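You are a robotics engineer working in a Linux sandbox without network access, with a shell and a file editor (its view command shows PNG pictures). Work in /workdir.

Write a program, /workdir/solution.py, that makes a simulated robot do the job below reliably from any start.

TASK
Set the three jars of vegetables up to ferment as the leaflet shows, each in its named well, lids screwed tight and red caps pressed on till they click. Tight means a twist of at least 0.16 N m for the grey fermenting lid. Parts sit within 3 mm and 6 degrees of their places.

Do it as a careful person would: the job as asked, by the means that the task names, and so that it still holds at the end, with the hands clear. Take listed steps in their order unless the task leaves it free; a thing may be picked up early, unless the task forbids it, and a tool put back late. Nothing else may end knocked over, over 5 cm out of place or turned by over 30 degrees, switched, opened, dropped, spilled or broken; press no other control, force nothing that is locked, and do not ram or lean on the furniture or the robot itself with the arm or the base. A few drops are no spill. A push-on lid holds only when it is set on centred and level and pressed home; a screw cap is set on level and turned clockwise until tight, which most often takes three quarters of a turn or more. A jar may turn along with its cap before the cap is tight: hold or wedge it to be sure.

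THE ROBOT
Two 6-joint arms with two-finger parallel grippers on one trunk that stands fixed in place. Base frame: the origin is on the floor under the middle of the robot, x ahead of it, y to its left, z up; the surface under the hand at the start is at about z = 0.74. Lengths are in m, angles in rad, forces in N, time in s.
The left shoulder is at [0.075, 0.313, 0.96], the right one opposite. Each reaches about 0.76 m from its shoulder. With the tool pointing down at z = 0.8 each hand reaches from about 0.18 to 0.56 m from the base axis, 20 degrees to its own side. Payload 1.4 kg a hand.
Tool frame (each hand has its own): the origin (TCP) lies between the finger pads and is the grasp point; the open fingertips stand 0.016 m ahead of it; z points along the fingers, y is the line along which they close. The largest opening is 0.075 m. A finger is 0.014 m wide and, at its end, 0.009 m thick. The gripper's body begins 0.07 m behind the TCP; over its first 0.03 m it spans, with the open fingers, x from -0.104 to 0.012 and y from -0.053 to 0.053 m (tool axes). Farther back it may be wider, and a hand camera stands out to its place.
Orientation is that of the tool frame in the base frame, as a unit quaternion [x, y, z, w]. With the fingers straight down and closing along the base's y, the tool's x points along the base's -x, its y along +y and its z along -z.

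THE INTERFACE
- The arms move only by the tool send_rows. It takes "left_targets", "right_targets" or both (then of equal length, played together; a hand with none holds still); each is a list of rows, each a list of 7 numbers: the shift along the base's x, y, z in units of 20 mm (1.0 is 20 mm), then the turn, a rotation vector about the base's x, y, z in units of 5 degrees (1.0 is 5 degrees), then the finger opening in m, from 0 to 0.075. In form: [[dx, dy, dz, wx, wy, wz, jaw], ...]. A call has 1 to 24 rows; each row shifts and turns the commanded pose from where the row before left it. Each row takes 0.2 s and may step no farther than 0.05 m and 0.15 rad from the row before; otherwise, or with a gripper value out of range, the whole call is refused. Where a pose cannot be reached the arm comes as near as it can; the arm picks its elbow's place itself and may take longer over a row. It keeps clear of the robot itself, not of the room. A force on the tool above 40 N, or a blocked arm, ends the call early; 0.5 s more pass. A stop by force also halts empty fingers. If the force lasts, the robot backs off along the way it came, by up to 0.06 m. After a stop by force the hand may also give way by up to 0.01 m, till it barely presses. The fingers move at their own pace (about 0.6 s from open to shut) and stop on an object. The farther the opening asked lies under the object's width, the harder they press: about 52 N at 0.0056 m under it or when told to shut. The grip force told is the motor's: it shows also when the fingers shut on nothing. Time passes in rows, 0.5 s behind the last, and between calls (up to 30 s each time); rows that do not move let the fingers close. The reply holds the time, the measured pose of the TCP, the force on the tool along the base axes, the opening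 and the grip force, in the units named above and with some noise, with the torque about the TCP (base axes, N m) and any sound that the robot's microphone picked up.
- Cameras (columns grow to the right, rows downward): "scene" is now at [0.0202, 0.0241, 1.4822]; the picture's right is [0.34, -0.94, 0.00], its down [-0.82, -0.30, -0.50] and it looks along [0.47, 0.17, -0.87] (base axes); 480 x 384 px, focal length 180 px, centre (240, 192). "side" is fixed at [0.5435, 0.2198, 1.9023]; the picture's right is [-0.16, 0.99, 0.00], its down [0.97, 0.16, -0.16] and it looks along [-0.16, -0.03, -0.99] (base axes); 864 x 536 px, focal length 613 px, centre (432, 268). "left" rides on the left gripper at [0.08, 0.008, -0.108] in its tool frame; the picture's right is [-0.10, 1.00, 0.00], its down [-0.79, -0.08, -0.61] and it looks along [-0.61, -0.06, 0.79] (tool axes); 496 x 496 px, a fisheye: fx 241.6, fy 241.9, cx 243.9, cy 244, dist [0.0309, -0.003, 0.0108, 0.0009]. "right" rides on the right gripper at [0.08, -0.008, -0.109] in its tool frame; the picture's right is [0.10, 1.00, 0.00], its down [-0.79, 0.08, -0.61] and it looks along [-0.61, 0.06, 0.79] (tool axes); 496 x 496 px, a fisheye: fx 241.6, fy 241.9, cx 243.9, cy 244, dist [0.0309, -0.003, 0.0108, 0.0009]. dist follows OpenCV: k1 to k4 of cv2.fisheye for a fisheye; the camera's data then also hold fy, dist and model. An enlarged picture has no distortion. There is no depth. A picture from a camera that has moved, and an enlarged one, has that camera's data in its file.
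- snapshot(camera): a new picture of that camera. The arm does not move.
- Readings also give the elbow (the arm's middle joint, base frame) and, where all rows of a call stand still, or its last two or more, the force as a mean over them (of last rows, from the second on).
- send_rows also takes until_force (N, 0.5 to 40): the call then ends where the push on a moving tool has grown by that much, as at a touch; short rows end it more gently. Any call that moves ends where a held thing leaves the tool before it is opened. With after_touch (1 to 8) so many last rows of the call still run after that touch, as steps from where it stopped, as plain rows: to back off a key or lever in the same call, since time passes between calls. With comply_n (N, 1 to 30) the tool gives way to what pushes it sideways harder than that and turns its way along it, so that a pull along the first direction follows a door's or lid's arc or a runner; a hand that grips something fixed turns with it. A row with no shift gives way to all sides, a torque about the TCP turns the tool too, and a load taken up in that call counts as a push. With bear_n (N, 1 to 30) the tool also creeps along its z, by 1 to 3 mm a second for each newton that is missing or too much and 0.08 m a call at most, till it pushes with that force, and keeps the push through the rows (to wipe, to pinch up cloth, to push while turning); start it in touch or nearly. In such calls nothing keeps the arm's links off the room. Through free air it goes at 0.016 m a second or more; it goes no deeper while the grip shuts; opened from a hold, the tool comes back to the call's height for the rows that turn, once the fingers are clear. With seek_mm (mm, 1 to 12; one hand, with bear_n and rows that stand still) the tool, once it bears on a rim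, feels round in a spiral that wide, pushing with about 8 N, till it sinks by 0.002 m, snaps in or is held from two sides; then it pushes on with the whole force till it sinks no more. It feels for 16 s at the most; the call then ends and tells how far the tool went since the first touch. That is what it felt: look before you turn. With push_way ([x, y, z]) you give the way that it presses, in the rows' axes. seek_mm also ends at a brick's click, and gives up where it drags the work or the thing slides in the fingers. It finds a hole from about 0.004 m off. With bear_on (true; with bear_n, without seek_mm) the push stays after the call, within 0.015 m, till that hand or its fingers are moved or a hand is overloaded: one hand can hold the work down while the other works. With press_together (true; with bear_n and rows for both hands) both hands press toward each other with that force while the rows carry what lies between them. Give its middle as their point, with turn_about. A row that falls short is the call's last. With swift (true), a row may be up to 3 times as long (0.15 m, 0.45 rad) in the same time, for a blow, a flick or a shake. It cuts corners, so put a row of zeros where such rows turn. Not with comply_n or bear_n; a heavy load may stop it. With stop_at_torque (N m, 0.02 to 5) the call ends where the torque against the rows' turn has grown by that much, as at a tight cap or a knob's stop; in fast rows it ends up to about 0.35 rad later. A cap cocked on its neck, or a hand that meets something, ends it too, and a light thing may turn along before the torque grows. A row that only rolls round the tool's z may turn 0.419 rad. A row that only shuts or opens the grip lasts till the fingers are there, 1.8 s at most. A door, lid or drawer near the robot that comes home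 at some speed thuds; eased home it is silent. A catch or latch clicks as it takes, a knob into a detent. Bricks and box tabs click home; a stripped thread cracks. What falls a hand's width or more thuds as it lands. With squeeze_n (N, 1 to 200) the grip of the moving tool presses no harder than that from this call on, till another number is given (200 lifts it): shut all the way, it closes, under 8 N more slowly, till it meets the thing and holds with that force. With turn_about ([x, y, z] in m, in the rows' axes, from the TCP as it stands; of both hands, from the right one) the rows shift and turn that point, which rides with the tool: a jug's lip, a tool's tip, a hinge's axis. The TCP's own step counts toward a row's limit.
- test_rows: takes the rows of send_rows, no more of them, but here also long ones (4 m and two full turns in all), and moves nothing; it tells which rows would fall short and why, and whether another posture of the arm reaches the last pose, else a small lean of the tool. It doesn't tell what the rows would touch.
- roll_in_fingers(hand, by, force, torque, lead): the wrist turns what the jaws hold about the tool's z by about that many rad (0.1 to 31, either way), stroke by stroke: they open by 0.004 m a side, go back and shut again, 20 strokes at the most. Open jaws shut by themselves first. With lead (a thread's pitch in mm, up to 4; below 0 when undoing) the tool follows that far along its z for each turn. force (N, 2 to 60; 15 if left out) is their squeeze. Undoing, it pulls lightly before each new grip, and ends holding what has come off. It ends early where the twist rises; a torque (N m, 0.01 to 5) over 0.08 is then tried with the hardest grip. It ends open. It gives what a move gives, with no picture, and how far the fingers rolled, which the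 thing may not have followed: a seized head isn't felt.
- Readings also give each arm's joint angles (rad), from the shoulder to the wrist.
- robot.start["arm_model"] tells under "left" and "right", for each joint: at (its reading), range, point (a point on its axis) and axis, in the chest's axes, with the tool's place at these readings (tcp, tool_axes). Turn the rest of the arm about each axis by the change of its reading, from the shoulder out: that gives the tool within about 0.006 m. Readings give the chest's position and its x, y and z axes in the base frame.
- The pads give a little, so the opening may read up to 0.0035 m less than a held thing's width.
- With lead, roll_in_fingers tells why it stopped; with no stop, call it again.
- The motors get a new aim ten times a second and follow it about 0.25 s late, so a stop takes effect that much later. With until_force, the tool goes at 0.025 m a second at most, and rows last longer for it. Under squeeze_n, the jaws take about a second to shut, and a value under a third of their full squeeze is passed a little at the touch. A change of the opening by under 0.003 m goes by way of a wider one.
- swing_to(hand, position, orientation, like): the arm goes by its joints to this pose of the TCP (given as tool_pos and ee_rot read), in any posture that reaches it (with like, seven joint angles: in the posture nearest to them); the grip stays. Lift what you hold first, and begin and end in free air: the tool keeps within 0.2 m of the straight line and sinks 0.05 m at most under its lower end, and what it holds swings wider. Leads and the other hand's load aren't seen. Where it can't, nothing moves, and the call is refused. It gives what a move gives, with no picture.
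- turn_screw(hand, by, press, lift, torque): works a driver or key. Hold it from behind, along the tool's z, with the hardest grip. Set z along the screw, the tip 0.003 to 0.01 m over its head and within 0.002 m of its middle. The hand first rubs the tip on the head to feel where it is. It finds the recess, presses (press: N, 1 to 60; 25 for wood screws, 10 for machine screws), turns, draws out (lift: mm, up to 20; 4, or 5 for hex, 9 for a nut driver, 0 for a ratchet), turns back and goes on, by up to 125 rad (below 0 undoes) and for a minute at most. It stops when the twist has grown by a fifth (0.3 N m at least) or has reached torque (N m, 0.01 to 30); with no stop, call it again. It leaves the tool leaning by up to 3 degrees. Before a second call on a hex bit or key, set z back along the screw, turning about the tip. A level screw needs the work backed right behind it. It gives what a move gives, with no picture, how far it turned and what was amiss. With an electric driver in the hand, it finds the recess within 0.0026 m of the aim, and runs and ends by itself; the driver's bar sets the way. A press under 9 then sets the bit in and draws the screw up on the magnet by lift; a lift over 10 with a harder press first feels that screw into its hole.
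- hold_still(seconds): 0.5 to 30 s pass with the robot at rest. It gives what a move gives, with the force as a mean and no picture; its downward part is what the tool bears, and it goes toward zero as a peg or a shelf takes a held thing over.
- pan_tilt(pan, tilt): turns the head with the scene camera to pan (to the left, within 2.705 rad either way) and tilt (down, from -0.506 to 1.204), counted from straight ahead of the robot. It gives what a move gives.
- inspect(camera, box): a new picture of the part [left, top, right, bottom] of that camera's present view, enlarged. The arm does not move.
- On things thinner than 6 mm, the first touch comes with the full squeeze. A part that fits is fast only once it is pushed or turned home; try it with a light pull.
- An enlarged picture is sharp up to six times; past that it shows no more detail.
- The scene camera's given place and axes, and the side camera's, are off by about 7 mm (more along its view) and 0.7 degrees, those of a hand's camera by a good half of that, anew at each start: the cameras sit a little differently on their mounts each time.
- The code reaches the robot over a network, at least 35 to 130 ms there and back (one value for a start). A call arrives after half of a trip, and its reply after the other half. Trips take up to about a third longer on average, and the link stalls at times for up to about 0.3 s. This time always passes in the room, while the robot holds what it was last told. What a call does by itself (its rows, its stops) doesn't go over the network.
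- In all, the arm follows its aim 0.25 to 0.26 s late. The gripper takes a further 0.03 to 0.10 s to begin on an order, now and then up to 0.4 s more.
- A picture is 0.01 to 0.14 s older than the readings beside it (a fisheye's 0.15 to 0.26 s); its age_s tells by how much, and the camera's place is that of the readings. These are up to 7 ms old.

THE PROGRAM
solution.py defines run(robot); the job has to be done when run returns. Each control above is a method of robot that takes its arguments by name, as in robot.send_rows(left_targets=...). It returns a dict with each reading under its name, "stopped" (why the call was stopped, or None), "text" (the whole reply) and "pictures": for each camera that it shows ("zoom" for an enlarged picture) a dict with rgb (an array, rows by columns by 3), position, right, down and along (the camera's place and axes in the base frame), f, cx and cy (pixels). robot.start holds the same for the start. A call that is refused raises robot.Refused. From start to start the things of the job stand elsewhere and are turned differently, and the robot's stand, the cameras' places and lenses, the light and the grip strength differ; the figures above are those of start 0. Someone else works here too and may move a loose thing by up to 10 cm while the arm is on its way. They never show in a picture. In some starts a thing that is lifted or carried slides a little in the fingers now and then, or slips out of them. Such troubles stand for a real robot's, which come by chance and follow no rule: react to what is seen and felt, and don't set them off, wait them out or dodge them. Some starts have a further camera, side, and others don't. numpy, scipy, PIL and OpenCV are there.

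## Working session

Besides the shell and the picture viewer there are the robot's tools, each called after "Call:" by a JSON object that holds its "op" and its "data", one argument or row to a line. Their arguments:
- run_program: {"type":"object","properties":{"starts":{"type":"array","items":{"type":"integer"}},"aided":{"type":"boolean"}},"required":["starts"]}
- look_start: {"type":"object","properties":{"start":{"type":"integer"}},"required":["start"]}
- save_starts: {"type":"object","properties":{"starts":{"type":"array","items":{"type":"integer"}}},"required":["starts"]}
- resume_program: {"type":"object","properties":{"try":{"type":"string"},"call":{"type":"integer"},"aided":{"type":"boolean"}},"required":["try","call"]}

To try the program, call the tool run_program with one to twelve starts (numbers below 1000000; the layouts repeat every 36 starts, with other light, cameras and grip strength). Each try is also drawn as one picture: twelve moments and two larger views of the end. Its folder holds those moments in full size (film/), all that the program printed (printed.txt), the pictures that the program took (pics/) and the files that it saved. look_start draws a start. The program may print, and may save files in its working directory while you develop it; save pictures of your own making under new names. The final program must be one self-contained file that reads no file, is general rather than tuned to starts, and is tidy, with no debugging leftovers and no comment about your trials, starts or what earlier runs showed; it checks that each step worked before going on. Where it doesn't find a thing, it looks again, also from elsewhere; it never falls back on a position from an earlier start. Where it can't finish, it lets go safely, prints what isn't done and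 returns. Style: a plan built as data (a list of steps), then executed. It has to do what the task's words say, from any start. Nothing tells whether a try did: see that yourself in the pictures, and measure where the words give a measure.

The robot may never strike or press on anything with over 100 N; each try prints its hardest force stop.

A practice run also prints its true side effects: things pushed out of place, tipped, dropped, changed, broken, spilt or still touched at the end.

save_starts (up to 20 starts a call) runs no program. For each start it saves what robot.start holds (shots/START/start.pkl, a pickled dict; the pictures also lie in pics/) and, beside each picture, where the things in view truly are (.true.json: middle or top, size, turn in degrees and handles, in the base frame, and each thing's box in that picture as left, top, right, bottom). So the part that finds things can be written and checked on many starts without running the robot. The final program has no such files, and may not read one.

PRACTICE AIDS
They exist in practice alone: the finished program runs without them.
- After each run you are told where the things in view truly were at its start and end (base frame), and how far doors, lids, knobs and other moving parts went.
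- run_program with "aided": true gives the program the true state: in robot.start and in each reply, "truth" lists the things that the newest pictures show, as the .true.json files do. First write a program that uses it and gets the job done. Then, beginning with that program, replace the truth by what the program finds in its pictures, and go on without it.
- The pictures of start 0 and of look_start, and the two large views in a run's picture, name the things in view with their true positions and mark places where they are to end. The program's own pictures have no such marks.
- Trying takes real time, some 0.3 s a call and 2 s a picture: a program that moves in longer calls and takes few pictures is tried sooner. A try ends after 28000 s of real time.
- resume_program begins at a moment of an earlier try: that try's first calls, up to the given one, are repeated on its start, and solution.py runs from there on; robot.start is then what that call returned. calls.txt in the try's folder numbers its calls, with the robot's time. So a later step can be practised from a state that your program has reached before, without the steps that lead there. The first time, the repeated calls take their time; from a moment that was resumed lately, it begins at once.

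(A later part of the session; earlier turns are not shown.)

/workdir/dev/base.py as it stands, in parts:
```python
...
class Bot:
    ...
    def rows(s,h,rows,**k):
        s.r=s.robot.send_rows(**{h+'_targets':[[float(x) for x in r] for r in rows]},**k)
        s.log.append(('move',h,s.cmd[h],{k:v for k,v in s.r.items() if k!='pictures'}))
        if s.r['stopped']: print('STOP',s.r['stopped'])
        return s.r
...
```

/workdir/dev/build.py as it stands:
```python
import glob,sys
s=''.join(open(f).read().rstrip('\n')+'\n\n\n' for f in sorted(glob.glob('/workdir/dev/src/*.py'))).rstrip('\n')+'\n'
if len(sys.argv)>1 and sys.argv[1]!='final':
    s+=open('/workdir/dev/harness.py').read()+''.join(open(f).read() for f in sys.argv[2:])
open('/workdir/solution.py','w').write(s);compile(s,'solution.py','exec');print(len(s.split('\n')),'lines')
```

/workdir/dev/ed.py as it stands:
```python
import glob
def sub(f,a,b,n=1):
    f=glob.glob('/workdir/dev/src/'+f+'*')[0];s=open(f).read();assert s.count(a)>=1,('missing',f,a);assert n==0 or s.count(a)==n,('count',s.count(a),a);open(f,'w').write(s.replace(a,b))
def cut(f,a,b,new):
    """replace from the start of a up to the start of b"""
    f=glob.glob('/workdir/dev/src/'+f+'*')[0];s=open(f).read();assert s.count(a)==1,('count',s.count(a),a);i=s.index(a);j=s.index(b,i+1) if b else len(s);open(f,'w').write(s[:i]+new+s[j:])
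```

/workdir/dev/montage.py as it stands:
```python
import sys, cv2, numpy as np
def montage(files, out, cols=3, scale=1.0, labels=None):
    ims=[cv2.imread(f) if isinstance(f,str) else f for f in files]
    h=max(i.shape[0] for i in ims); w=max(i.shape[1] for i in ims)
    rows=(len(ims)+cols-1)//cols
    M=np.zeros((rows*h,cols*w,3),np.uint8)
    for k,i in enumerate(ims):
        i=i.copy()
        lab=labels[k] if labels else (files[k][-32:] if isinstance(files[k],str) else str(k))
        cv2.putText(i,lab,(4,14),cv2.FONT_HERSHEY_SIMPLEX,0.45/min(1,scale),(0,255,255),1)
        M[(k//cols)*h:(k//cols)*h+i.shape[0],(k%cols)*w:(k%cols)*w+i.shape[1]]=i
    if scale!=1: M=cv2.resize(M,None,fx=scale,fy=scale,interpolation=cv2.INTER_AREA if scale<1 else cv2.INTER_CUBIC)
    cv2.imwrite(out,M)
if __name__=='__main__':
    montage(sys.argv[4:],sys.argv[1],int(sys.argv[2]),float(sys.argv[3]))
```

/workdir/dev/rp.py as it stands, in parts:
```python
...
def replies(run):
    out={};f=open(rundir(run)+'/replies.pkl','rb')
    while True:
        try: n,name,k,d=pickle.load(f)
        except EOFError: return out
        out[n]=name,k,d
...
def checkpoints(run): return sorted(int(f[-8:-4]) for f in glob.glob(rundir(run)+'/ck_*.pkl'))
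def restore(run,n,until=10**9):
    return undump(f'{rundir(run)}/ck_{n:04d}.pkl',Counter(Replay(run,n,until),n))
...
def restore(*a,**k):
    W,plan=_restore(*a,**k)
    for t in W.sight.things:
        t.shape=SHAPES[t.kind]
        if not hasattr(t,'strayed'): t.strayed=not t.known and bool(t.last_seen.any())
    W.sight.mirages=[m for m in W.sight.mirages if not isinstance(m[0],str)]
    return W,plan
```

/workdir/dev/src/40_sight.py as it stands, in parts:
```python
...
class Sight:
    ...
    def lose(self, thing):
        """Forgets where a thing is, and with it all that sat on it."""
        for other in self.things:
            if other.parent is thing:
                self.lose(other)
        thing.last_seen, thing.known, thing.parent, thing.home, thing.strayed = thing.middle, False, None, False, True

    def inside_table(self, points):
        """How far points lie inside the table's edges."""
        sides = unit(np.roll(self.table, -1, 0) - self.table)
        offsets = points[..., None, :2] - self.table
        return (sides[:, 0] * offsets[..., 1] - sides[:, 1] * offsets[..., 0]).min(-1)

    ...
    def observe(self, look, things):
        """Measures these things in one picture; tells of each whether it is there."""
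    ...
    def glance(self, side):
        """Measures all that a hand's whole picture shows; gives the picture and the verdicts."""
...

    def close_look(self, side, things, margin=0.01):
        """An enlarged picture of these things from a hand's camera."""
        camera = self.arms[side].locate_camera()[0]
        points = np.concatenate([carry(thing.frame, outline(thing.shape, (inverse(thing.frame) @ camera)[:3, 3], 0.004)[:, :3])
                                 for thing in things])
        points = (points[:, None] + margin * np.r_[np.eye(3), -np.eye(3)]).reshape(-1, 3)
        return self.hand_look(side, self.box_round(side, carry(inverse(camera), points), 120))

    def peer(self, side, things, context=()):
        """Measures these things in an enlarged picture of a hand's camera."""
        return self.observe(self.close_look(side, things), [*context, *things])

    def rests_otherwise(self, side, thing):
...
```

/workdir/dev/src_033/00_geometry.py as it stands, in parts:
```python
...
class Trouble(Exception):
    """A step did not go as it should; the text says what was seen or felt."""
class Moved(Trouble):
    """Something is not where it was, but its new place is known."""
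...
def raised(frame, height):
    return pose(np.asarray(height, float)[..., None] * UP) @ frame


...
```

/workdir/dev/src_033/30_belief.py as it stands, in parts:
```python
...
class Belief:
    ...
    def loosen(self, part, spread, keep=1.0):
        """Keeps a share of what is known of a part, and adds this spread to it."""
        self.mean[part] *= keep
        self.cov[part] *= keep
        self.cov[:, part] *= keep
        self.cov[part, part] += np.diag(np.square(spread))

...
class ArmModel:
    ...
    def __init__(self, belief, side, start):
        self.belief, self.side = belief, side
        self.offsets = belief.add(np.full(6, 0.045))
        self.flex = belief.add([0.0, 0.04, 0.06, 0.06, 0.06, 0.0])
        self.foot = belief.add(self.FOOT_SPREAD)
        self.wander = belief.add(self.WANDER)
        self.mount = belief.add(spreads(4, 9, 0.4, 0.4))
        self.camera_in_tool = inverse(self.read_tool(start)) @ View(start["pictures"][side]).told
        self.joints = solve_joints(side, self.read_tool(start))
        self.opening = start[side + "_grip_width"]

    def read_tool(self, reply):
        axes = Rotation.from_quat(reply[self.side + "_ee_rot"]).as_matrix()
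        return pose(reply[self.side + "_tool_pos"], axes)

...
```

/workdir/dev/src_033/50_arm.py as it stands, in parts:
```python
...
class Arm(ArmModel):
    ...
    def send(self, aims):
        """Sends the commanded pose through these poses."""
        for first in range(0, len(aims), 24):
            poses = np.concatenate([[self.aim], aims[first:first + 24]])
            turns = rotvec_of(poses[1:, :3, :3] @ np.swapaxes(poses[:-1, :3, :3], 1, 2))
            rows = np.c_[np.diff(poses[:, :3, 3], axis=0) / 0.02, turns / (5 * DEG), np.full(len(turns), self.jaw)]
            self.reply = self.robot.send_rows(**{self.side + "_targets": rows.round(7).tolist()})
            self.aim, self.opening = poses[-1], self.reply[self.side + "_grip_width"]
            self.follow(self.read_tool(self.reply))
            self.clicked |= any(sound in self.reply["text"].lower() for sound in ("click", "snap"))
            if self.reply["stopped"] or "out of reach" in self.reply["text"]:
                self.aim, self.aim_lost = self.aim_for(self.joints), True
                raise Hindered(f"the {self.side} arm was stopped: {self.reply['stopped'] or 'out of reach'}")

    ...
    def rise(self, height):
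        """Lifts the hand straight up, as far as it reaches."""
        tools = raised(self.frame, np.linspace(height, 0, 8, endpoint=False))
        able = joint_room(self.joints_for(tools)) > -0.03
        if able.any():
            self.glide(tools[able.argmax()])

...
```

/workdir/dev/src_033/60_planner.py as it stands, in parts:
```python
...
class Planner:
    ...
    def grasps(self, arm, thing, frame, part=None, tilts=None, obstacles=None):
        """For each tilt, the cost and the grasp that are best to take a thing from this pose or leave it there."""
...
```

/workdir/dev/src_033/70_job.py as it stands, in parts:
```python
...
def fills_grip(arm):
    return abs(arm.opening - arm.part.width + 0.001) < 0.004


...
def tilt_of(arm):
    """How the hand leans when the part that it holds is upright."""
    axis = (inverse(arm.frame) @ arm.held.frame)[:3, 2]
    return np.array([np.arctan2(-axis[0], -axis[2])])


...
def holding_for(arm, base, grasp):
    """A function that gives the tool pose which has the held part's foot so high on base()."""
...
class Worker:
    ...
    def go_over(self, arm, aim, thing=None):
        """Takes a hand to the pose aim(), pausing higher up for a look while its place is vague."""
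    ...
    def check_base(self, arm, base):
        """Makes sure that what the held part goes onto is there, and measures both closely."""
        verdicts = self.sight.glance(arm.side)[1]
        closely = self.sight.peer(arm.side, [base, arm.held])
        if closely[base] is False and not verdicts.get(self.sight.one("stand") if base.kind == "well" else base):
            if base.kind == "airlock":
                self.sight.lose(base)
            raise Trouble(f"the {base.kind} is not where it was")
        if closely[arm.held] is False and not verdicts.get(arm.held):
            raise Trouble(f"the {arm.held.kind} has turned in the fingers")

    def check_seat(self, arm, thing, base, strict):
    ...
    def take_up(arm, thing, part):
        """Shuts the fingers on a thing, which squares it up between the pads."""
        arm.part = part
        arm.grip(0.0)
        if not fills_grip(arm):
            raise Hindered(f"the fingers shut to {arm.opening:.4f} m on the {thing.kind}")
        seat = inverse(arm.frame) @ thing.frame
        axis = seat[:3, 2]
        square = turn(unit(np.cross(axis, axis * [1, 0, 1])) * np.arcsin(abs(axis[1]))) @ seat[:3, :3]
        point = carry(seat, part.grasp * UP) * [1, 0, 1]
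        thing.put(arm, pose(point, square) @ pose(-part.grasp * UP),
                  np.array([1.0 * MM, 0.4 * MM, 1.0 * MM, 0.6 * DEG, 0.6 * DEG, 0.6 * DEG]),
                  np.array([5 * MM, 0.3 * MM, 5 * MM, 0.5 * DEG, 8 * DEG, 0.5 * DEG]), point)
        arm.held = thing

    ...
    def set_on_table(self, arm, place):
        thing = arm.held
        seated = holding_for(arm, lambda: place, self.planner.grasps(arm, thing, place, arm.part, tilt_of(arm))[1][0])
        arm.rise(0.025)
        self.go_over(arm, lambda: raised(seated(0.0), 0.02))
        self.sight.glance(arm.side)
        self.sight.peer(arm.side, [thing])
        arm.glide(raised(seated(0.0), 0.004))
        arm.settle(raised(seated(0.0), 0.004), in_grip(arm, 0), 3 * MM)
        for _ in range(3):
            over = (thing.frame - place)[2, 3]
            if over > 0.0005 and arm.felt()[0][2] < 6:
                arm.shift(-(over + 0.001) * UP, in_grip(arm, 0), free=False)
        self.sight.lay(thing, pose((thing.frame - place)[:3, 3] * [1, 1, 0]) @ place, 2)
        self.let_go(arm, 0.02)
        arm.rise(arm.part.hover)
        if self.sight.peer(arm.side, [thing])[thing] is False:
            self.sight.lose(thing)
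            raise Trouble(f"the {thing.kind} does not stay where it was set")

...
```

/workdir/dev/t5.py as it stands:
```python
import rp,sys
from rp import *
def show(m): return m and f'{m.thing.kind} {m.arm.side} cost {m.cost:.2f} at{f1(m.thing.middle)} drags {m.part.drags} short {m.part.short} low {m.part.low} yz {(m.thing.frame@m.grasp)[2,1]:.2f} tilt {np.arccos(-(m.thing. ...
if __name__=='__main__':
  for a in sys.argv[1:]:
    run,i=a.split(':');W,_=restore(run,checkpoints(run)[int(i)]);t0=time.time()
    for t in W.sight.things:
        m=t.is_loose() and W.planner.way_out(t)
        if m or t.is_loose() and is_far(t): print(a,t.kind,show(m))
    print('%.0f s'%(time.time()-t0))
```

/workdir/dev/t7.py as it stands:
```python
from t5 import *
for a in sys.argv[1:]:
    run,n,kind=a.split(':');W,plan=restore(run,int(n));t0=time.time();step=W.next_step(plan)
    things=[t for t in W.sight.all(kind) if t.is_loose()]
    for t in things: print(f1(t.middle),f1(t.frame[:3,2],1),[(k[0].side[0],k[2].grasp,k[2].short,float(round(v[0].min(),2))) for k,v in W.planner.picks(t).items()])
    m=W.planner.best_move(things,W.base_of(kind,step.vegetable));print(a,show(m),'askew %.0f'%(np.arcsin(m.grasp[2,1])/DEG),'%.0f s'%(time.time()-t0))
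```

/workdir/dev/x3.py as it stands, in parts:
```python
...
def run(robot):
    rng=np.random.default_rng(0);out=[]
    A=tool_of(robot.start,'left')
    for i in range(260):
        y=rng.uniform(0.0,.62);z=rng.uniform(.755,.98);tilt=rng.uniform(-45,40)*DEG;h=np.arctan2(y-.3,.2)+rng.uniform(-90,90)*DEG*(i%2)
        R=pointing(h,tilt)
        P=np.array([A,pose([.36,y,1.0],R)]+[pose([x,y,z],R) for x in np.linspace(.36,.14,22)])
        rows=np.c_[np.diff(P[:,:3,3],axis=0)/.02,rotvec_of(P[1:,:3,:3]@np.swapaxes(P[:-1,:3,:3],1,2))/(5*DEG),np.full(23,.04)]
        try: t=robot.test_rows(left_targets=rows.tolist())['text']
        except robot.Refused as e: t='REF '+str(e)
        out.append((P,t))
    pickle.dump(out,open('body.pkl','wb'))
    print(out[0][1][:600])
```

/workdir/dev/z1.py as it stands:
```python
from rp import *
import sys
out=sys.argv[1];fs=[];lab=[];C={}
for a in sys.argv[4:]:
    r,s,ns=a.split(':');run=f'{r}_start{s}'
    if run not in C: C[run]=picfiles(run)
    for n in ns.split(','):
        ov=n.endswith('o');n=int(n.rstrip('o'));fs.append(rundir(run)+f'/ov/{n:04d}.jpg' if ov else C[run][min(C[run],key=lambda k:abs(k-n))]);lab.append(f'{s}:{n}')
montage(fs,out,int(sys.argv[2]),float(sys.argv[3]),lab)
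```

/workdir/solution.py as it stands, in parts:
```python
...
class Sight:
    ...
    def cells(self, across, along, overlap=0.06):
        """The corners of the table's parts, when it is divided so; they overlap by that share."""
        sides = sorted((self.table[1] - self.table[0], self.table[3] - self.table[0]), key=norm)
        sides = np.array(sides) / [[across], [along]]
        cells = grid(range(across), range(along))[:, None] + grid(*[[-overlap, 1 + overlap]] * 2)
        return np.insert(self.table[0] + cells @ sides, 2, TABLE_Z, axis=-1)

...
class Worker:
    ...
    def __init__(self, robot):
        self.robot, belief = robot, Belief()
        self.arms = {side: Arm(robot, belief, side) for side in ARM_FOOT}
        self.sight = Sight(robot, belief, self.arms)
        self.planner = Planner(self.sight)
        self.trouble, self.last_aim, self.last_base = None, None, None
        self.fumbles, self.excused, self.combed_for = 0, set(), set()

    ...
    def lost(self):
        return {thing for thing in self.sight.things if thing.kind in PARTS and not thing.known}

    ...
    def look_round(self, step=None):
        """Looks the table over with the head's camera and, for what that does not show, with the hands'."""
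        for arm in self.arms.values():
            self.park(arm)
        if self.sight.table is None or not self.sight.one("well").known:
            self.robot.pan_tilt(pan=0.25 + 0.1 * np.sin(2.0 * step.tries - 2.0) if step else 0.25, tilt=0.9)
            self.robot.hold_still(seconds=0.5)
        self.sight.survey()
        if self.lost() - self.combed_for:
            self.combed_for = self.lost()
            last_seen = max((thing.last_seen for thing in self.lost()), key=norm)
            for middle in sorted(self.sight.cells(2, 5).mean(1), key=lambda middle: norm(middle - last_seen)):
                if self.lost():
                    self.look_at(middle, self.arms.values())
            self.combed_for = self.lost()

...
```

```bash
cd /workdir/runs; grep -n -A22 "grip 25 " 031_start18/log.txt | cut -c1-200; grep -n -B12 -A30 "look 341 " 033_start58/log.txt | grep -v "look [0-9]* \(lea\|sta\|rac\)" | cut -c1-200; grep -B8 -A6 "look 412 " 023_start15/log.txt | cut -c1-200; cd ../dev; python z1.py m.png 4 0.75 033:58:159,165,166,341 031:18:23,29,30,31
```

```text
46:  grip 25 (0.0,) -> 57.4 f 59.8 moved[-0.5 0.2 -0.6]
47-  drv 26 l n5 at[350.6 550.0 848.6] miss[-0.3 -1.4 -1.0] F[-1.2 0.1 -4.0] Tz -0.05 w 50.7  
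48-  drv 28 l n24 at[372.6 104.8 975.9] miss[-0.3 -0.7 -1.2] F[-2.1 1.6 -3.9] Tz -0.06 w 50.7  
49-  look 29 sta:0.93 flo:0.99 lid:0.71 lid:0.77 cap:0.99 flo:0.88 wel:0.72 wel:1.00 wel:0.99 jar:0.57 jar:0.63 air:0.60 air:0.65 
50-  drv 30 l n8 at[373.6 105.1 876.9] miss[0.1 1.1 0.2] F[-1.5 0.7 -1.5] Tz 0.02 w 50.3  
51-  look 31 sta:0.93 flo:0.99 lid:0.76 cap:0.99 flo:0.93 flo:0.86 wel:0.80 wel:0.97 wel:0.98 jar:0.54 air:0.68 air:0.68 
52-  look 32 wel:0.86[0.4 -0.4 -0.3] jar:0.47[-2.6 1.7 -0.0] 
53-  drv 33 l n5 at[376.0 103.3 857.2] miss[0.6 -0.0 0.9] F[0.4 -0.1 0.1] Tz -0.04 w 50.3  
54-  look 34 wel:0.65[-0.8 0.8 -0.8] jar:0.77[-0.8 0.9 -20.5] 
55-  drv 35 l n5 at[370.2 106.0 875.5] miss[-1.4 0.4 -0.4] F[1.1 -0.8 -4.1] Tz 0.02 w 50.3  
56-  drv 36 l n1 at[372.5 105.6 876.3] miss[0.2 0.6 -0.2] F[-2.1 1.5 -3.9] Tz -0.01 w 50.3  
57-  look 37 wel:0.82[0.6 -0.1 0.3] jar:0.78[0.6 -0.2 -0.2] 
58-  drv 38 l n6 at[375.8 102.3 877.1] miss[-0.3 -1.0 0.4] F[-2.6 1.7 -3.2] Tz 0.01 w 50.3  
59-  drv 39 l n1 at[376.0 103.0 877.3] miss[-0.2 -0.4 0.6] F[-0.1 -1.0 -2.4] Tz 0.01 w 50.3  
60-  drv 40 l n3 at[379.0 101.6 866.0] miss[0.5 -0.3 0.4] F[-3.5 1.6 -2.9] Tz 0.01 w 50.3 p0  foot 760.6 true []
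61-  drv 41 l n8 at[374.5 103.8 858.0] miss[-1.6 0.5 3.1] F[1.6 -1.0 2.3] Tz -0.02 w 50.3 p0  foot 752.7 true []
62-  drv 42 l n3 at[374.6 104.1 857.9] miss[0.1 0.3 -0.1] F[-2.2 1.2 -3.4] Tz 0.03 w 50.3 p2  foot 752.6 true []
63-  drv 43 l n3 at[374.1 104.3 857.8] miss[-0.4 0.5 -0.2] F[2.1 -0.5 0.2] Tz -0.04 w 50.3 p4  foot 752.5 true []
64-  drv 44 l n1 at[374.2 104.0 858.1] miss[0.1 -0.3 0.3] F[-0.5 0.5 -1.9] Tz -0.04 w 50.3 p0  foot 752.8 true []
65-  look 45 wel:0.83[0.0 -0.4 -0.7] jar:0.75[-0.2 0.1 -0.0] 
66-  grip 46 (0.0723,) -> 72.5 f 0.0 moved[0.7 -1.2 1.1]
67-  drv 47 l n10 at[376.6 101.7 925.5] miss[1.4 -1.6 1.2] F[0.4 0.1 -2.6] Tz -0.02 w 72.5  
68-  look 48 wel:0.82[-0.5 -0.5 -1.6] jar:0.70[-1.3 1.3 2.8] 
299-  look 328 jar:none  jar-true[-17.1 7.7 3.0] lean 90.0/70
300-  RESTS 329 jar False now 94@90/0.44 | 101@90/0.45 -0@0/0.25 true tilt 70
301-  drv 330 l n8 at[400.3 270.7 810.3] miss[-0.5 0.3 0.7] F[-0.1 0.7 0.7] Tz 0.02 w 74.8  
302-  look 331 jar:none  jar-true[-16.9 7.7 3.0] lean 90.0/70
303-  drv 332 l n1 at[400.0 270.3 809.6] miss[-1.1 -0.0 2.0] F[-1.1 0.4 1.0] Tz 0.02 w 74.8  
304-  drv 333 l n1 at[399.6 271.1 807.8] miss[-1.5 0.8 0.2] F[-3.3 0.1 0.1] Tz -0.00 w 74.8  
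305-  drv 334 l n1 at[401.9 270.3 807.4] miss[0.9 -0.1 -0.2] F[-3.0 0.7 0.6] Tz 0.01 w 74.8  
306-  grip 335 (0.0,) -> 58.0 f 57.0 moved[-0.8 0.2 0.2]
307-  drv 336 l n5 at[405.9 270.2 827.8] miss[4.8 -0.4 -5.0] F[0.6 -0.3 -4.3] Tz -0.00 w 58.0  
308-  drv 339 l n68 at[338.7 -63.7 819.8] miss[-5.9 7.3 -16.8] F[0.5 -1.0 -1.7] Tz -0.05 w 57.9  
310:  look 341 jar:MISS  jar*-true[-8.7 9.3 -5.8] lean 4.4/16
311-  drv 342 l n6 at[343.4 -67.9 816.1] miss[-1.3 3.1 -4.9] F[-0.3 1.4 0.6] Tz -0.02 w 57.2  
312-  drv 343 l n3 at[342.7 -69.3 816.3] miss[-2.1 1.7 -4.7] F[0.5 1.8 -0.4] Tz 0.00 w 57.2  
313-  drv 344 l n2 at[343.9 -70.6 818.3] miss[-1.3 1.3 -2.9] F[-0.4 0.5 -3.7] Tz 0.00 w 57.2  
314-  drv 345 l n1 at[343.7 -70.9 818.3] miss[-1.5 1.2 -2.8] F[-0.8 0.6 -4.3] Tz -0.02 w 57.2  
315-  drv 346 l n1 at[344.5 -70.7 819.4] miss[-0.7 1.4 -1.7] F[-1.1 0.4 -4.9] Tz 0.03 w 57.2  
316-  drv 347 l n1 at[344.6 -70.4 815.7] miss[-0.2 0.6 -0.6] F[-0.8 2.4 3.0] Tz 0.02 w 57.2 p0  foot 738.5 true 357 -86 797 -91 11
317-  grip 348 (0.075,) -> 74.9 f 0.0 moved[1.1 -2.4 3.5]
318-  drv 349 l n10 at[347.6 -75.8 882.8] miss[1.8 -2.9 8.7] F[0.1 -0.8 -2.8] Tz 0.02 w 74.9  
319-  look 350 jar:0.65[1.0 -1.7 0.5]  jar-true[-9.3 15.6 0.6] lean 0.0/0
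320-PICK jar left at[350.7 -80.4 792.6] cost 0.01 tilt 15 short 0.0 place False
321-  drv 352 l n39 at[349.4 -78.8 880.3] miss[-0.1 -0.1 0.9] F[2.3 -0.9 0.0] Tz -0.01 w 74.9  
323-  look 354 jar:0.86[-0.5 0.8 0.8]  jar-true[-9.0 15.2 0.7] lean 0.0/0
324-  RESTS 355 jar False now 716@0/0.86 | 72@90/0.32 719@0/0.86 true tilt 0
325-  drv 356 l n1 at[348.7 -78.0 879.6] miss[-0.4 0.5 -0.2] F[-2.0 2.9 -0.4] Tz 0.01 w 74.9  
326-  drv 357 l n8 at[349.6 -78.6 827.3] miss[0.3 0.1 0.3] F[-0.3 1.7 1.4] Tz -0.01 w 74.9  
327-  look 358 jar:0.86[-0.1 0.9 -0.8]  jar-true[-9.0 15.2 0.7] lean 0.0/0
328-  drv 359 l n1 at[349.2 -78.1 825.6] miss[-0.1 0.6 0.8] F[0.0 -0.2 -0.4] Tz -0.02 w 74.9  
329-  grip 360 (0.0,) -> 57.1 f 56.8 moved[0.3 -0.0 -0.2]
330-  drv 361 l n5 at[349.6 -76.9 846.6] miss[0.0 1.1 -3.9] F[0.5 0.1 -3.2] Tz 0.01 w 57.1  
331-  drv 363 l n34 at[360.1 290.0 877.6] miss[-0.2 -0.7 -0.3] F[0.4 -0.1 -1.2] Tz 0.02 w 56.6  
333-  look 365 wel:0.87[-0.9 0.2 0.1] jar:0.83[-0.4 0.3 0.2]  jar*-true[-13.5 15.9 0.6] lean 0.3/0
334-  drv 366 l n5 at[359.1 290.3 857.0] miss[-0.0 -0.4 0.3] F[0.3 -0.2 -0.2] Tz -0.03 w 56.6  
335-  look 367 wel:0.88[-0.1 1.2 0.5] jar:0.86[-0.2 0.1 0.0]  jar*-true[-14.0 16.0 1.2] lean 0.4/1
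336-  drv 368 l n3 at[361.7 290.9 845.7] miss[-0.6 0.6 -0.2] F[-3.3 -0.6 -3.8] Tz -0.03 w 56.6 p0  foot 760.2 true 378 274 812 -43 1
337-  drv 369 l n8 at[359.5 290.6 836.7] miss[0.1 -0.0 1.5] F[1.3 -0.3 1.1] Tz 0.05 w 56.6 p0  foot 751.2 true 377 274 803 -43 1
338-  drv 370 l n3 at[359.3 290.7 836.7] miss[-0.2 0.1 0.0] F[-0.5 -0.5 -1.6] Tz 0.01 w 56.6 p2  foot 751.2 true 377 274 803 -43 1
339-  drv 371 l n3 at[359.2 291.0 836.7] miss[-0.3 0.4 -0.0] F[1.5 -0.6 -2.1] Tz 0.04 w 56.6 p4  foot 751.2 true 377 274 803 -43 1
340-  drv 372 l n1 at[359.2 291.1 836.9] miss[-0.0 0.1 0.2] F[1.4 -0.5 -2.4] Tz 0.01 w 56.6 p0  foot 751.4 true 377 274 803 -43 1
  drv 404 r n6 at[689.2 -50.9 802.8] miss[0.1 -1.3 0.5] F[0.4 0.3 1.7] Tz -0.01 w 53.4  
  look 405 air:0.77[-0.3 -1.0 -0.6]  air-true[0.4 -3.3 -0.0] lean 0.1/0
  drv 406 r n1 at[690.6 -47.1 802.5] miss[1.5 2.5 2.1] F[-5.7 -2.7 1.0] Tz 0.02 w 53.4  
  drv 407 r n1 at[688.9 -50.4 799.7] miss[-0.2 -0.8 -0.7] F[3.2 1.3 -0.8] Tz -0.03 w 53.4  
  grip 408 (0.0,) -> 32.4 f 52.8 moved[1.3 -0.5 1.3]
  drv 409 r n4 at[689.7 -52.1 821.5] miss[-0.6 -1.2 -4.5] F[0.2 0.1 -2.0] Tz -0.02 w 32.4  
  drv 410 r n14 at[526.0 105.0 821.0] miss[-2.8 0.6 0.2] F[-3.2 -3.3 0.2] Tz 0.01 w 32.4  
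  look 411 sta:0.90 wei:0.50 lid:0.82 wel:0.81 air:MISS 
  look 412 air:MISS  air*-true[-2.6 -4.8 -7.1] lean 0.3/1
  drv 413 r n4 at[530.2 104.5 805.8] miss[1.6 -0.1 0.8] F[-2.1 -1.9 0.2] Tz -0.02 w 32.4  
  drv 414 r n2 at[530.5 104.4 799.9] miss[-0.0 -0.3 -0.2] F[-3.5 -2.2 0.7] Tz -0.02 w 32.4 p0  foot 738.8 true 539 115 780 -114 1
  grip 415 (0.0538,) -> 53.4 f 0.0 moved[-0.3 0.4 0.5]
  drv 416 r n6 at[532.1 104.5 840.4] miss[2.0 -0.3 -0.0] F[-0.6 0.1 -2.0] Tz 0.03 w 53.4  
  look 417 air:0.80[0.3 0.4 0.4]  air-true[-0.5 -5.1 0.1] lean 0.0/0
PICK airlock left at[538.5 110.9 774.1] cost 0.01 tilt 15 short 0 spot None
```

View /workdir/dev/m.png

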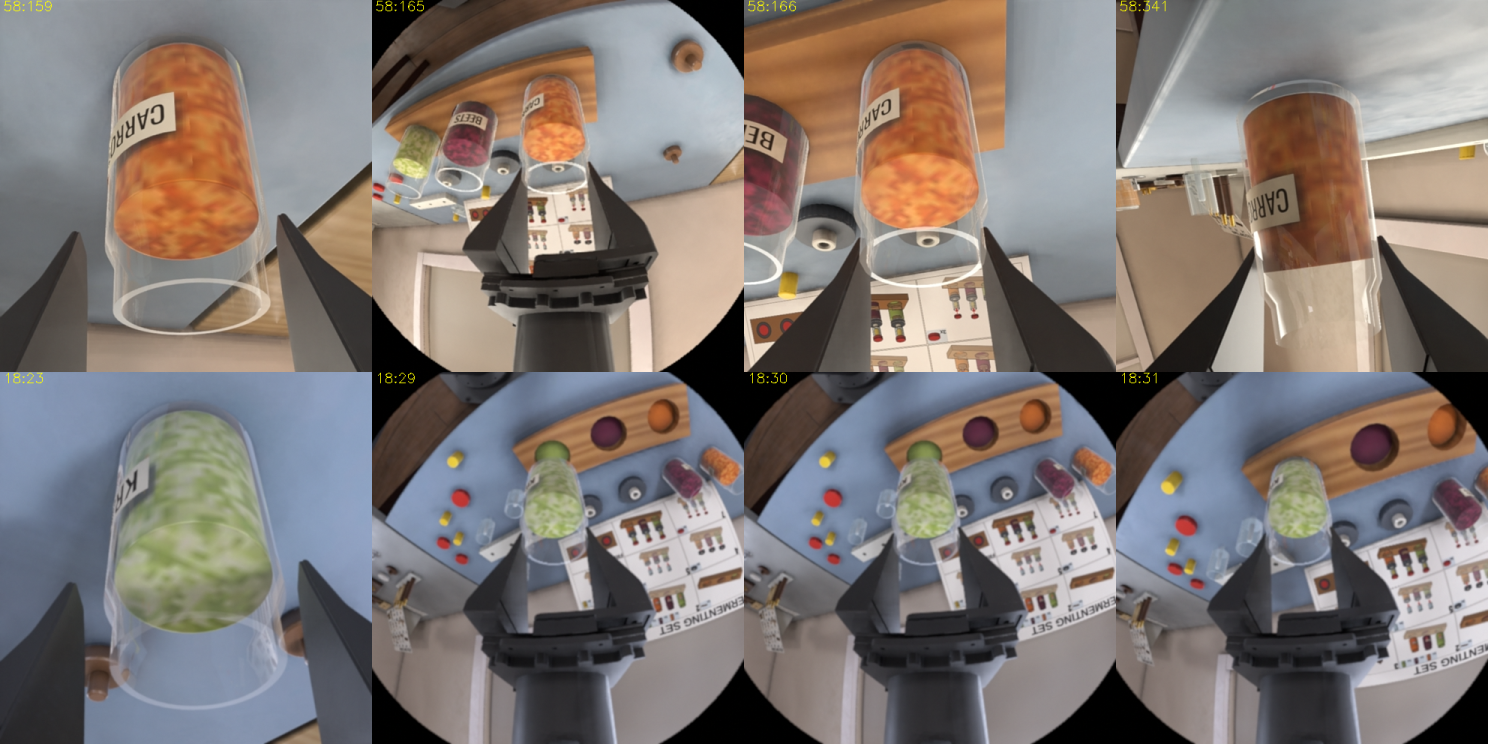

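```bash
cd /workdir/dev; cat > u7.py <<'E'
from rp import *
import sys
tot=np.zeros(4)
for d in sorted(glob.glob('/workdir/runs/03[1-9]_start*')):
    run=d.split('/')[-1];R=replies(run);W,_=restore(run,checkpoints(run)[2]);S=W.sight;last={};ms=[];hs=[]
    for n in sorted(R):
        name,k,r=R[n]
        if name!='send_rows': continue
        side='left' if 'left_targets' in k else 'right';rows=np.array(k[side+'_targets'])
        if side in last and rows[0,6]==0 and last[side][1]>.004 and len(rows)>8 and abs(rows[:,:2]).sum()>2:
            P=last[side][0]+np.cumsum(rows[:,:3]*.02,0);ms+=list(S.inside_table(P));hs+=list(P[:,2])
        last[side]=np.array(r[side+'_tool_pos']),r[side+'_grip_width']
    ms=np.array(ms);print(run,'near edge x %.2f'%S.table[:,0].min(),len(ms),'off %d  <3cm %d  <6cm %d'%((ms<0).sum(),(ms<.03).sum(),(ms<.06).sum()),'mean z %.3f'%np.mean(hs));tot+=[len(ms),(ms<0).sum(),(ms<.03).sum(),(ms<.06).sum()]
print(tot/tot[0])
E
python u7.py
```

```text
031_start18 near edge x 0.23 466 off 0  <3cm 4  <6cm 19 mean z 0.899
031_start19 near edge x 0.22 442 off 0  <3cm 0  <6cm 4 mean z 0.899
031_start20 near edge x 0.22 530 off 0  <3cm 0  <6cm 32 mean z 0.927
031_start21 near edge x 0.28 451 off 0  <3cm 12  <6cm 36 mean z 0.906
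031_start22 near edge x 0.30 445 off 8  <3cm 20  <6cm 49 mean z 0.903
031_start23 near edge x 0.26 431 off 0  <3cm 0  <6cm 4 mean z 0.901
031_start24 near edge x 0.31 500 off 6  <3cm 10  <6cm 22 mean z 0.899
031_start25 near edge x 0.24 431 off 0  <3cm 0  <6cm 1 mean z 0.900
032_start12 near edge x 0.30 630 off 7  <3cm 24  <6cm 62 mean z 0.909
032_start15 near edge x 0.30 542 off 6  <3cm 19  <6cm 50 mean z 0.888
032_start19 near edge x 0.22 523 off 0  <3cm 0  <6cm 6 mean z 0.894
032_start20 near edge x 0.22 434 off 1  <3cm 8  <6cm 22 mean z 0.919
032_start21 near edge x 0.28 469 off 1  <3cm 15  <6cm 48 mean z 0.904
032_start22 near edge x 0.30 494 off 0  <3cm 3  <6cm 34 mean z 0.905
032_start25 near edge x 0.24 426 off 24  <3cm 24  <6cm 24 mean z 0.908
032_start9 near edge x 0.35 533 off 0  <3cm 3  <6cm 35 mean z 0.898
033_start22 near edge x 0.30 512 off 24  <3cm 31  <6cm 58 mean z 0.907
033_start45 near edge x 0.32 573 off 2  <3cm 26  <6cm 65 mean z 0.898
033_start48 near edge x 0.29 572 off 0  <3cm 5  <6cm 28 mean z 0.915
033_start51 near edge x 0.31 473 off 9  <3cm 22  <6cm 41 mean z 0.898
033_start55 near edge x 0.23 585 off 0  <3cm 1  <6cm 3 mean z 0.889
033_start58 near edge x 0.28 522 off 16  <3cm 34  <6cm 81 mean z 0.913
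033_start61 near edge x 0.23 545 off 0  <3cm 0  <6cm 0 mean z 0.894
033_start9 near edge x 0.35 521 off 0  <3cm 5  <6cm 30 mean z 0.902
[1.     0.0086 0.0221 0.0626]
```

```bash
cd /workdir/dev; python - <<'E'
from ed import *
sub('40','''    def peer(self, side, things, context=()):
        """Measures these things in an enlarged picture of a hand's camera."""
        return self.observe(self.close_look(side, things), [*context, *things])
''','''    def peer(self, side, things, context=(), margin=0.01):
        """Measures these things in an enlarged picture of a hand's camera."""
        return self.observe(self.close_look(side, things, margin), [*context, *things])
''')
sub('40','def close_look(self, side, things, margin=0.01):','def close_look(self, side, things, margin):')
sub('70','''        if closely[arm.held] is False and not verdicts.get(arm.held):
            raise Trouble(f"the {arm.held.kind} has turned in the fingers")
''','''        if closely[arm.held] is False and not verdicts.get(arm.held) or not fills_grip(arm):
            raise (Moved if self.find_load(arm) else Trouble)(f"the {arm.held.kind} has slid in the fingers")

    def find_load(self, arm):
        """Looks how a part hangs in the fingers after it has slid or turned there; tells whether it was seen."""
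        thing = arm.held
        if not fills_grip(arm):
            arm.part = replace(arm.part, width=arm.opening + 0.001)
        self.sight.belief.loosen(thing.part, 2.5 * thing.play)
        self.sight.peer(arm.side, [thing], margin=0.03)
        seen = self.sight.peer(arm.side, [thing])[thing]
        if not seen:
            self.sight.belief.loosen(thing.part, thing.play, keep=0.0)
        return seen

    def lift(self, arm):
        """Lifts the held part clear; tells whether it still fills the grip as it did."""
        arm.rise(0.025)
        steady = fills_grip(arm)
        if not steady:
            self.find_load(arm)
        return steady
''')
sub('70','''        thing = arm.held
        seated = holding_for(arm, lambda: place, self.planner.grasps(arm, thing, place, arm.part, tilt_of(arm))[1][0])
        arm.rise(0.025)
        self.go_over(arm, lambda: raised(seated(0.0), 0.02))
        self.sight.glance(arm.side)
        self.sight.peer(arm.side, [thing])
''','''        thing = arm.held
        self.lift(arm)
        seated = holding_for(arm, lambda: place, self.planner.grasps(arm, thing, place, arm.part, tilt_of(arm))[1][0])
        self.go_over(arm, lambda: raised(seated(0.0), 0.02))
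        self.sight.glance(arm.side)
        if self.sight.peer(arm.side, [thing])[thing] is False or not fills_grip(arm):
            self.find_load(arm)
''')
sub('70','''        else:
            arm.rise(0.025)
            cost, grasps''','''        else:
            if not self.lift(arm):
                raise Moved(f"the {thing.kind} has slid in the fingers")
            cost, grasps''')
sub('70','''            if not fills_grip(arm):
                self.sight.lose(thing)
                self.last_aim = arm.held = None
''','''            if arm.opening < 0.003:
                self.sight.lose(thing)
                self.last_aim = arm.held = None
''')
E
grep -n "PICK airlock\|DRAG\|RESTS" /workdir/runs/033_start22/log.txt | cut -c1-200;  python t7.py 033_start22:486:airlock 033_start58:673:airlock; python z1.py m.png 3 1 033:22:6,490,492,494,496,505
```

```text
53:DRAG airlock right at[766.9 -159.3 757.2] cost 8.37 way [-25.1 16.4 0.0]
57:  RESTS 66 airlock False now 251@90/0.77 | -27@180/0.19 -38@0/0.17 275@90/0.76 true tilt 90
69:  RESTS 78 airlock False now 245@90/0.75 | -45@0/0.15 -31@180/0.19 273@90/0.75 true tilt 90
70:DRAGGED to [745.4 -145.1 757.4]
101:  RESTS 107 jar False now 475@0/0.67 | 15@90/0.26 474@0/0.67 true tilt 0
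400:PICK airlock right at[372.7 -370.5 774.0] cost 0.38 tilt 20 short 0.0 place False
426:PICK airlock right at[659.5 -139.3 757.3] cost 3.20 tilt 133 short 0.0 place False
430:  RESTS 429 airlock False now 318@90/0.74 | -38@180/0.19 319@90/0.74 -21@0/0.22 true tilt 90
463:PICK airlock left at[504.1 368.3 774.0] cost 0.02 tilt 15 short 0.0 place False
467:  RESTS 468 airlock False now 501@0/0.76 | 161@90/0.53 97@180/0.35 516@0/0.76 true tilt 0
487:DRAG airlock right at[744.0 -147.2 757.2] cost 7.30 way [-25.2 16.3 0.0]
492:  RESTS 492 airlock False now 213@90/0.73 | -38@180/0.15 235@90/0.72 true tilt 90
504:  RESTS 504 airlock False now 242@90/0.76 | 266@90/0.77 -39@0/0.17 -5@180/0.24 true tilt 90
505:DRAGGED to [720.2 -133.4 757.4]
[744.0 -147.2 757.2] [0.8 -0.5 0.0] [('l', 0.054, 0.0, inf), ('l', 0.009, 0.0, inf), ('l', 0.058, 0.0, inf), ('r', 0.054, 0.0, inf), ('r', 0.009, 0.0, inf), ('r', 0.058, 0.0, inf)]
033_start22:486:airlock airlock right cost 7.30 at[744.0 -147.2 757.2] drags True short 0.0 low False yz 0.80 tilt 68 to [690.2 -112.5 757.2] j [0.2 1.3 1.0 -0.4 0.1 1.0] askew -7 0 s
[744.2 -107.6 757.8] [0.7 -0.7 0.0] [('l', 0.054, 0.0, inf), ('l', 0.009, 0.0, inf), ('l', 0.058, 0.0, inf), ('r', 0.054, 0.0, inf), ('r', 0.009, 0.0, inf), ('r', 0.058, 0.0, inf)]
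033_start58:673:airlock airlock left cost inf at[744.2 -107.6 757.8] drags False short 0.0 low True yz 0.00 tilt 85 to False j [-0.5 2.0 0.0 -0.5 -0.3 -3.2] askew 0 1 s
```

View /workdir/dev/m.png

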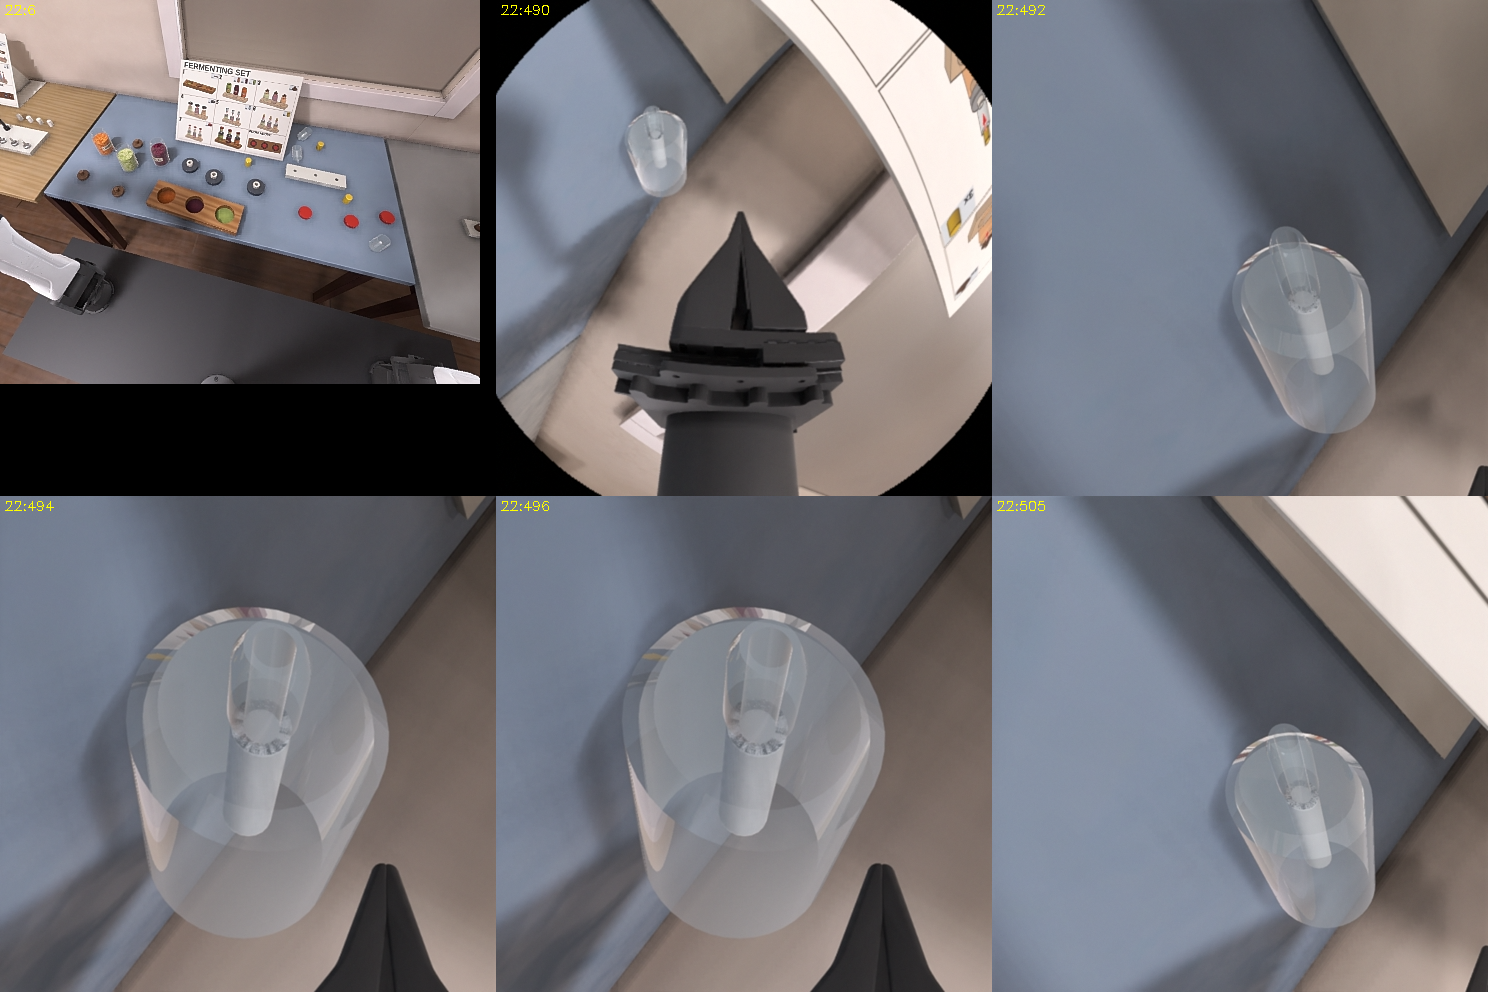

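```bash
cd /workdir/dev; python - <<'E'
from ed import *
sub('70','''            self.combed_for = self.lost()
            last_seen = max((thing.last_seen for thing in self.lost()), key=norm)
            for middle in sorted(self.sight.cells(2, 5).mean(1), key=lambda middle: norm(middle - last_seen)):
''','''            self.combed_for, self.combings = self.lost(), self.combings + 1
            last_seen = max((thing.last_seen for thing in self.lost()), key=norm)
            middles = self.sight.cells(2, 5).mean(1) if self.combings % 2 else self.sight.cells(3, 4).mean(1)
            for middle in sorted(middles, key=lambda middle: norm(middle - last_seen)):
''')
sub('70','self.fumbles, self.excused, self.combed_for = 0, set(), set()','self.fumbles, self.combings, self.excused, self.combed_for = 0, 0, set(), set()')
E
tail -n +120 harness.py; cat smoke.py | head -30; python build.py dev; cp ../solution.py code034.py; python -m pyflakes code034.py 2>/dev/null | head
```

```text
            if not isinstance(e,Trouble): log(traceback.format_exc())
            raise
def report(W):
    S=W.sight
    for v in VEGETABLES:
        o=[]
        for k in PARTS:
            t=W.sitting(k,v)
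            if t:
                x,b=true_of(S,t),true_of(S,t.parent);r=inverse(t.parent.frame)@t.frame
                o.append(f"{k} est{f1(r[:3,3]-PARTS[k].seat*UP)}"+(f" true{f1(np.array(x['centre'])-b['centre'])} t{x['tilt']}" if x and b else ''))
        log('END',v,' | '.join(o))
def run(robot):
    global LOG,DATA,PLAN
    LOG=open('log.txt','w',buffering=1);DATA=open('replies.pkl','wb');os.makedirs('ov',exist_ok=True)
    d=dict(robot.start);pickle.dump(d,open('start.pkl','wb'))
    import builtins;globals()['print']=lambda *a,**k:log('PRINT',*a)
    PLAN,worker=make_plan(),Worker(Counter(robot))
    PLAN=PLAN_FILTER(PLAN)
    try:
        HOOK(worker)
        while step:=worker.next_step(PLAN):
            worker.attempt(step)
            if time.time()-T0>WALL_LIMIT: log('WALL LIMIT');break
        worker.finish()
    except BaseException: log(traceback.format_exc());builtins.print('CRASH')
    dump((worker,PLAN),f'ck_{worker.robot.n:04d}.pkl');report(worker)
    undone=[str(step) for step in PLAN if step.kind and not worker.is_done(step)]
    log('UNDONE',undone,'calls',worker.robot.n,f'cpu {time.process_time():.0f} wall {time.time()-T0:.0f}');builtins.print('undone',len(undone))
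PLAN_FILTER=lambda p:p
HOOK=lambda w:None
WALL_LIMIT=6000
@wrap(Worker,'hand_over')
def _(old,s,m):
    log('HANDOVER',m.thing.kind);r=old(s,m);log('HANDED');return r
@wrap(Planner,'meeting')
def _(old,s,a,b):
    fr,gr=old(s,a,b);log('  MEET',f1(fr[:3,3]),f1(fr[:3,2],1),'taker',f1(tilt_and_heading(gr),1/DEG),'giver',f1(tilt_and_heading(inverse(a.held.frame)@a.frame),1/DEG));return fr,gr
@wrap(Sight,'rests_otherwise')
def _(old,s,side,t):
    o=[];m=s.fit_resting
    def fr(look,t,F,others):
        f=m(look,t,F,others);o.append((len(f.points)*(f.share-.25)*norm(look.local(F[:3,3]))/.2,lean(F)/DEG,f.share));return f
    s.fit_resting=fr
    try: r=old(s,side,t)
    finally: del s.fit_resting
    best={}
    for e in sorted(o[1:]): best[round(e[1])]=e
    x=true_of(s,t);log(f'  RESTS {s.robot.n}',t.kind,r,'now %.0f@%.0f/%.2f'%o[0],'|',' '.join('%.0f@%.0f/%.2f'%e for e in best.values()),'true tilt',x and x['tilt']);return r
@wrap(Worker,'drag')
def _(old,s,m):
    z=m.grasp[:3,2];log(f'DRAG {m.thing.kind} {m.arm.side} at{f1(m.thing.middle)} cost {m.cost:.2f} way {f1((m.place-m.thing.frame)[:3,3])}');r=old(s,m);log('DRAGGED to',f1(m.thing.middle));return r
import sys,os,tempfile
sys.path.insert(0,'/workdir/dev')
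import rp
d=tempfile.mkdtemp();os.chdir(d)
import types
m=types.ModuleType('solution');sys.modules['solution']=m
exec(compile(open('/workdir/solution.py').read(),'solution.py','exec'),m.__dict__)
try: m.run(rp.Replay(sys.argv[1] if len(sys.argv)>1 else '021_start1'))
except rp.End as e: print('END',e)
if os.path.exists('log.txt'): print(open('log.txt').read()[-2500:])
2642 lines
```

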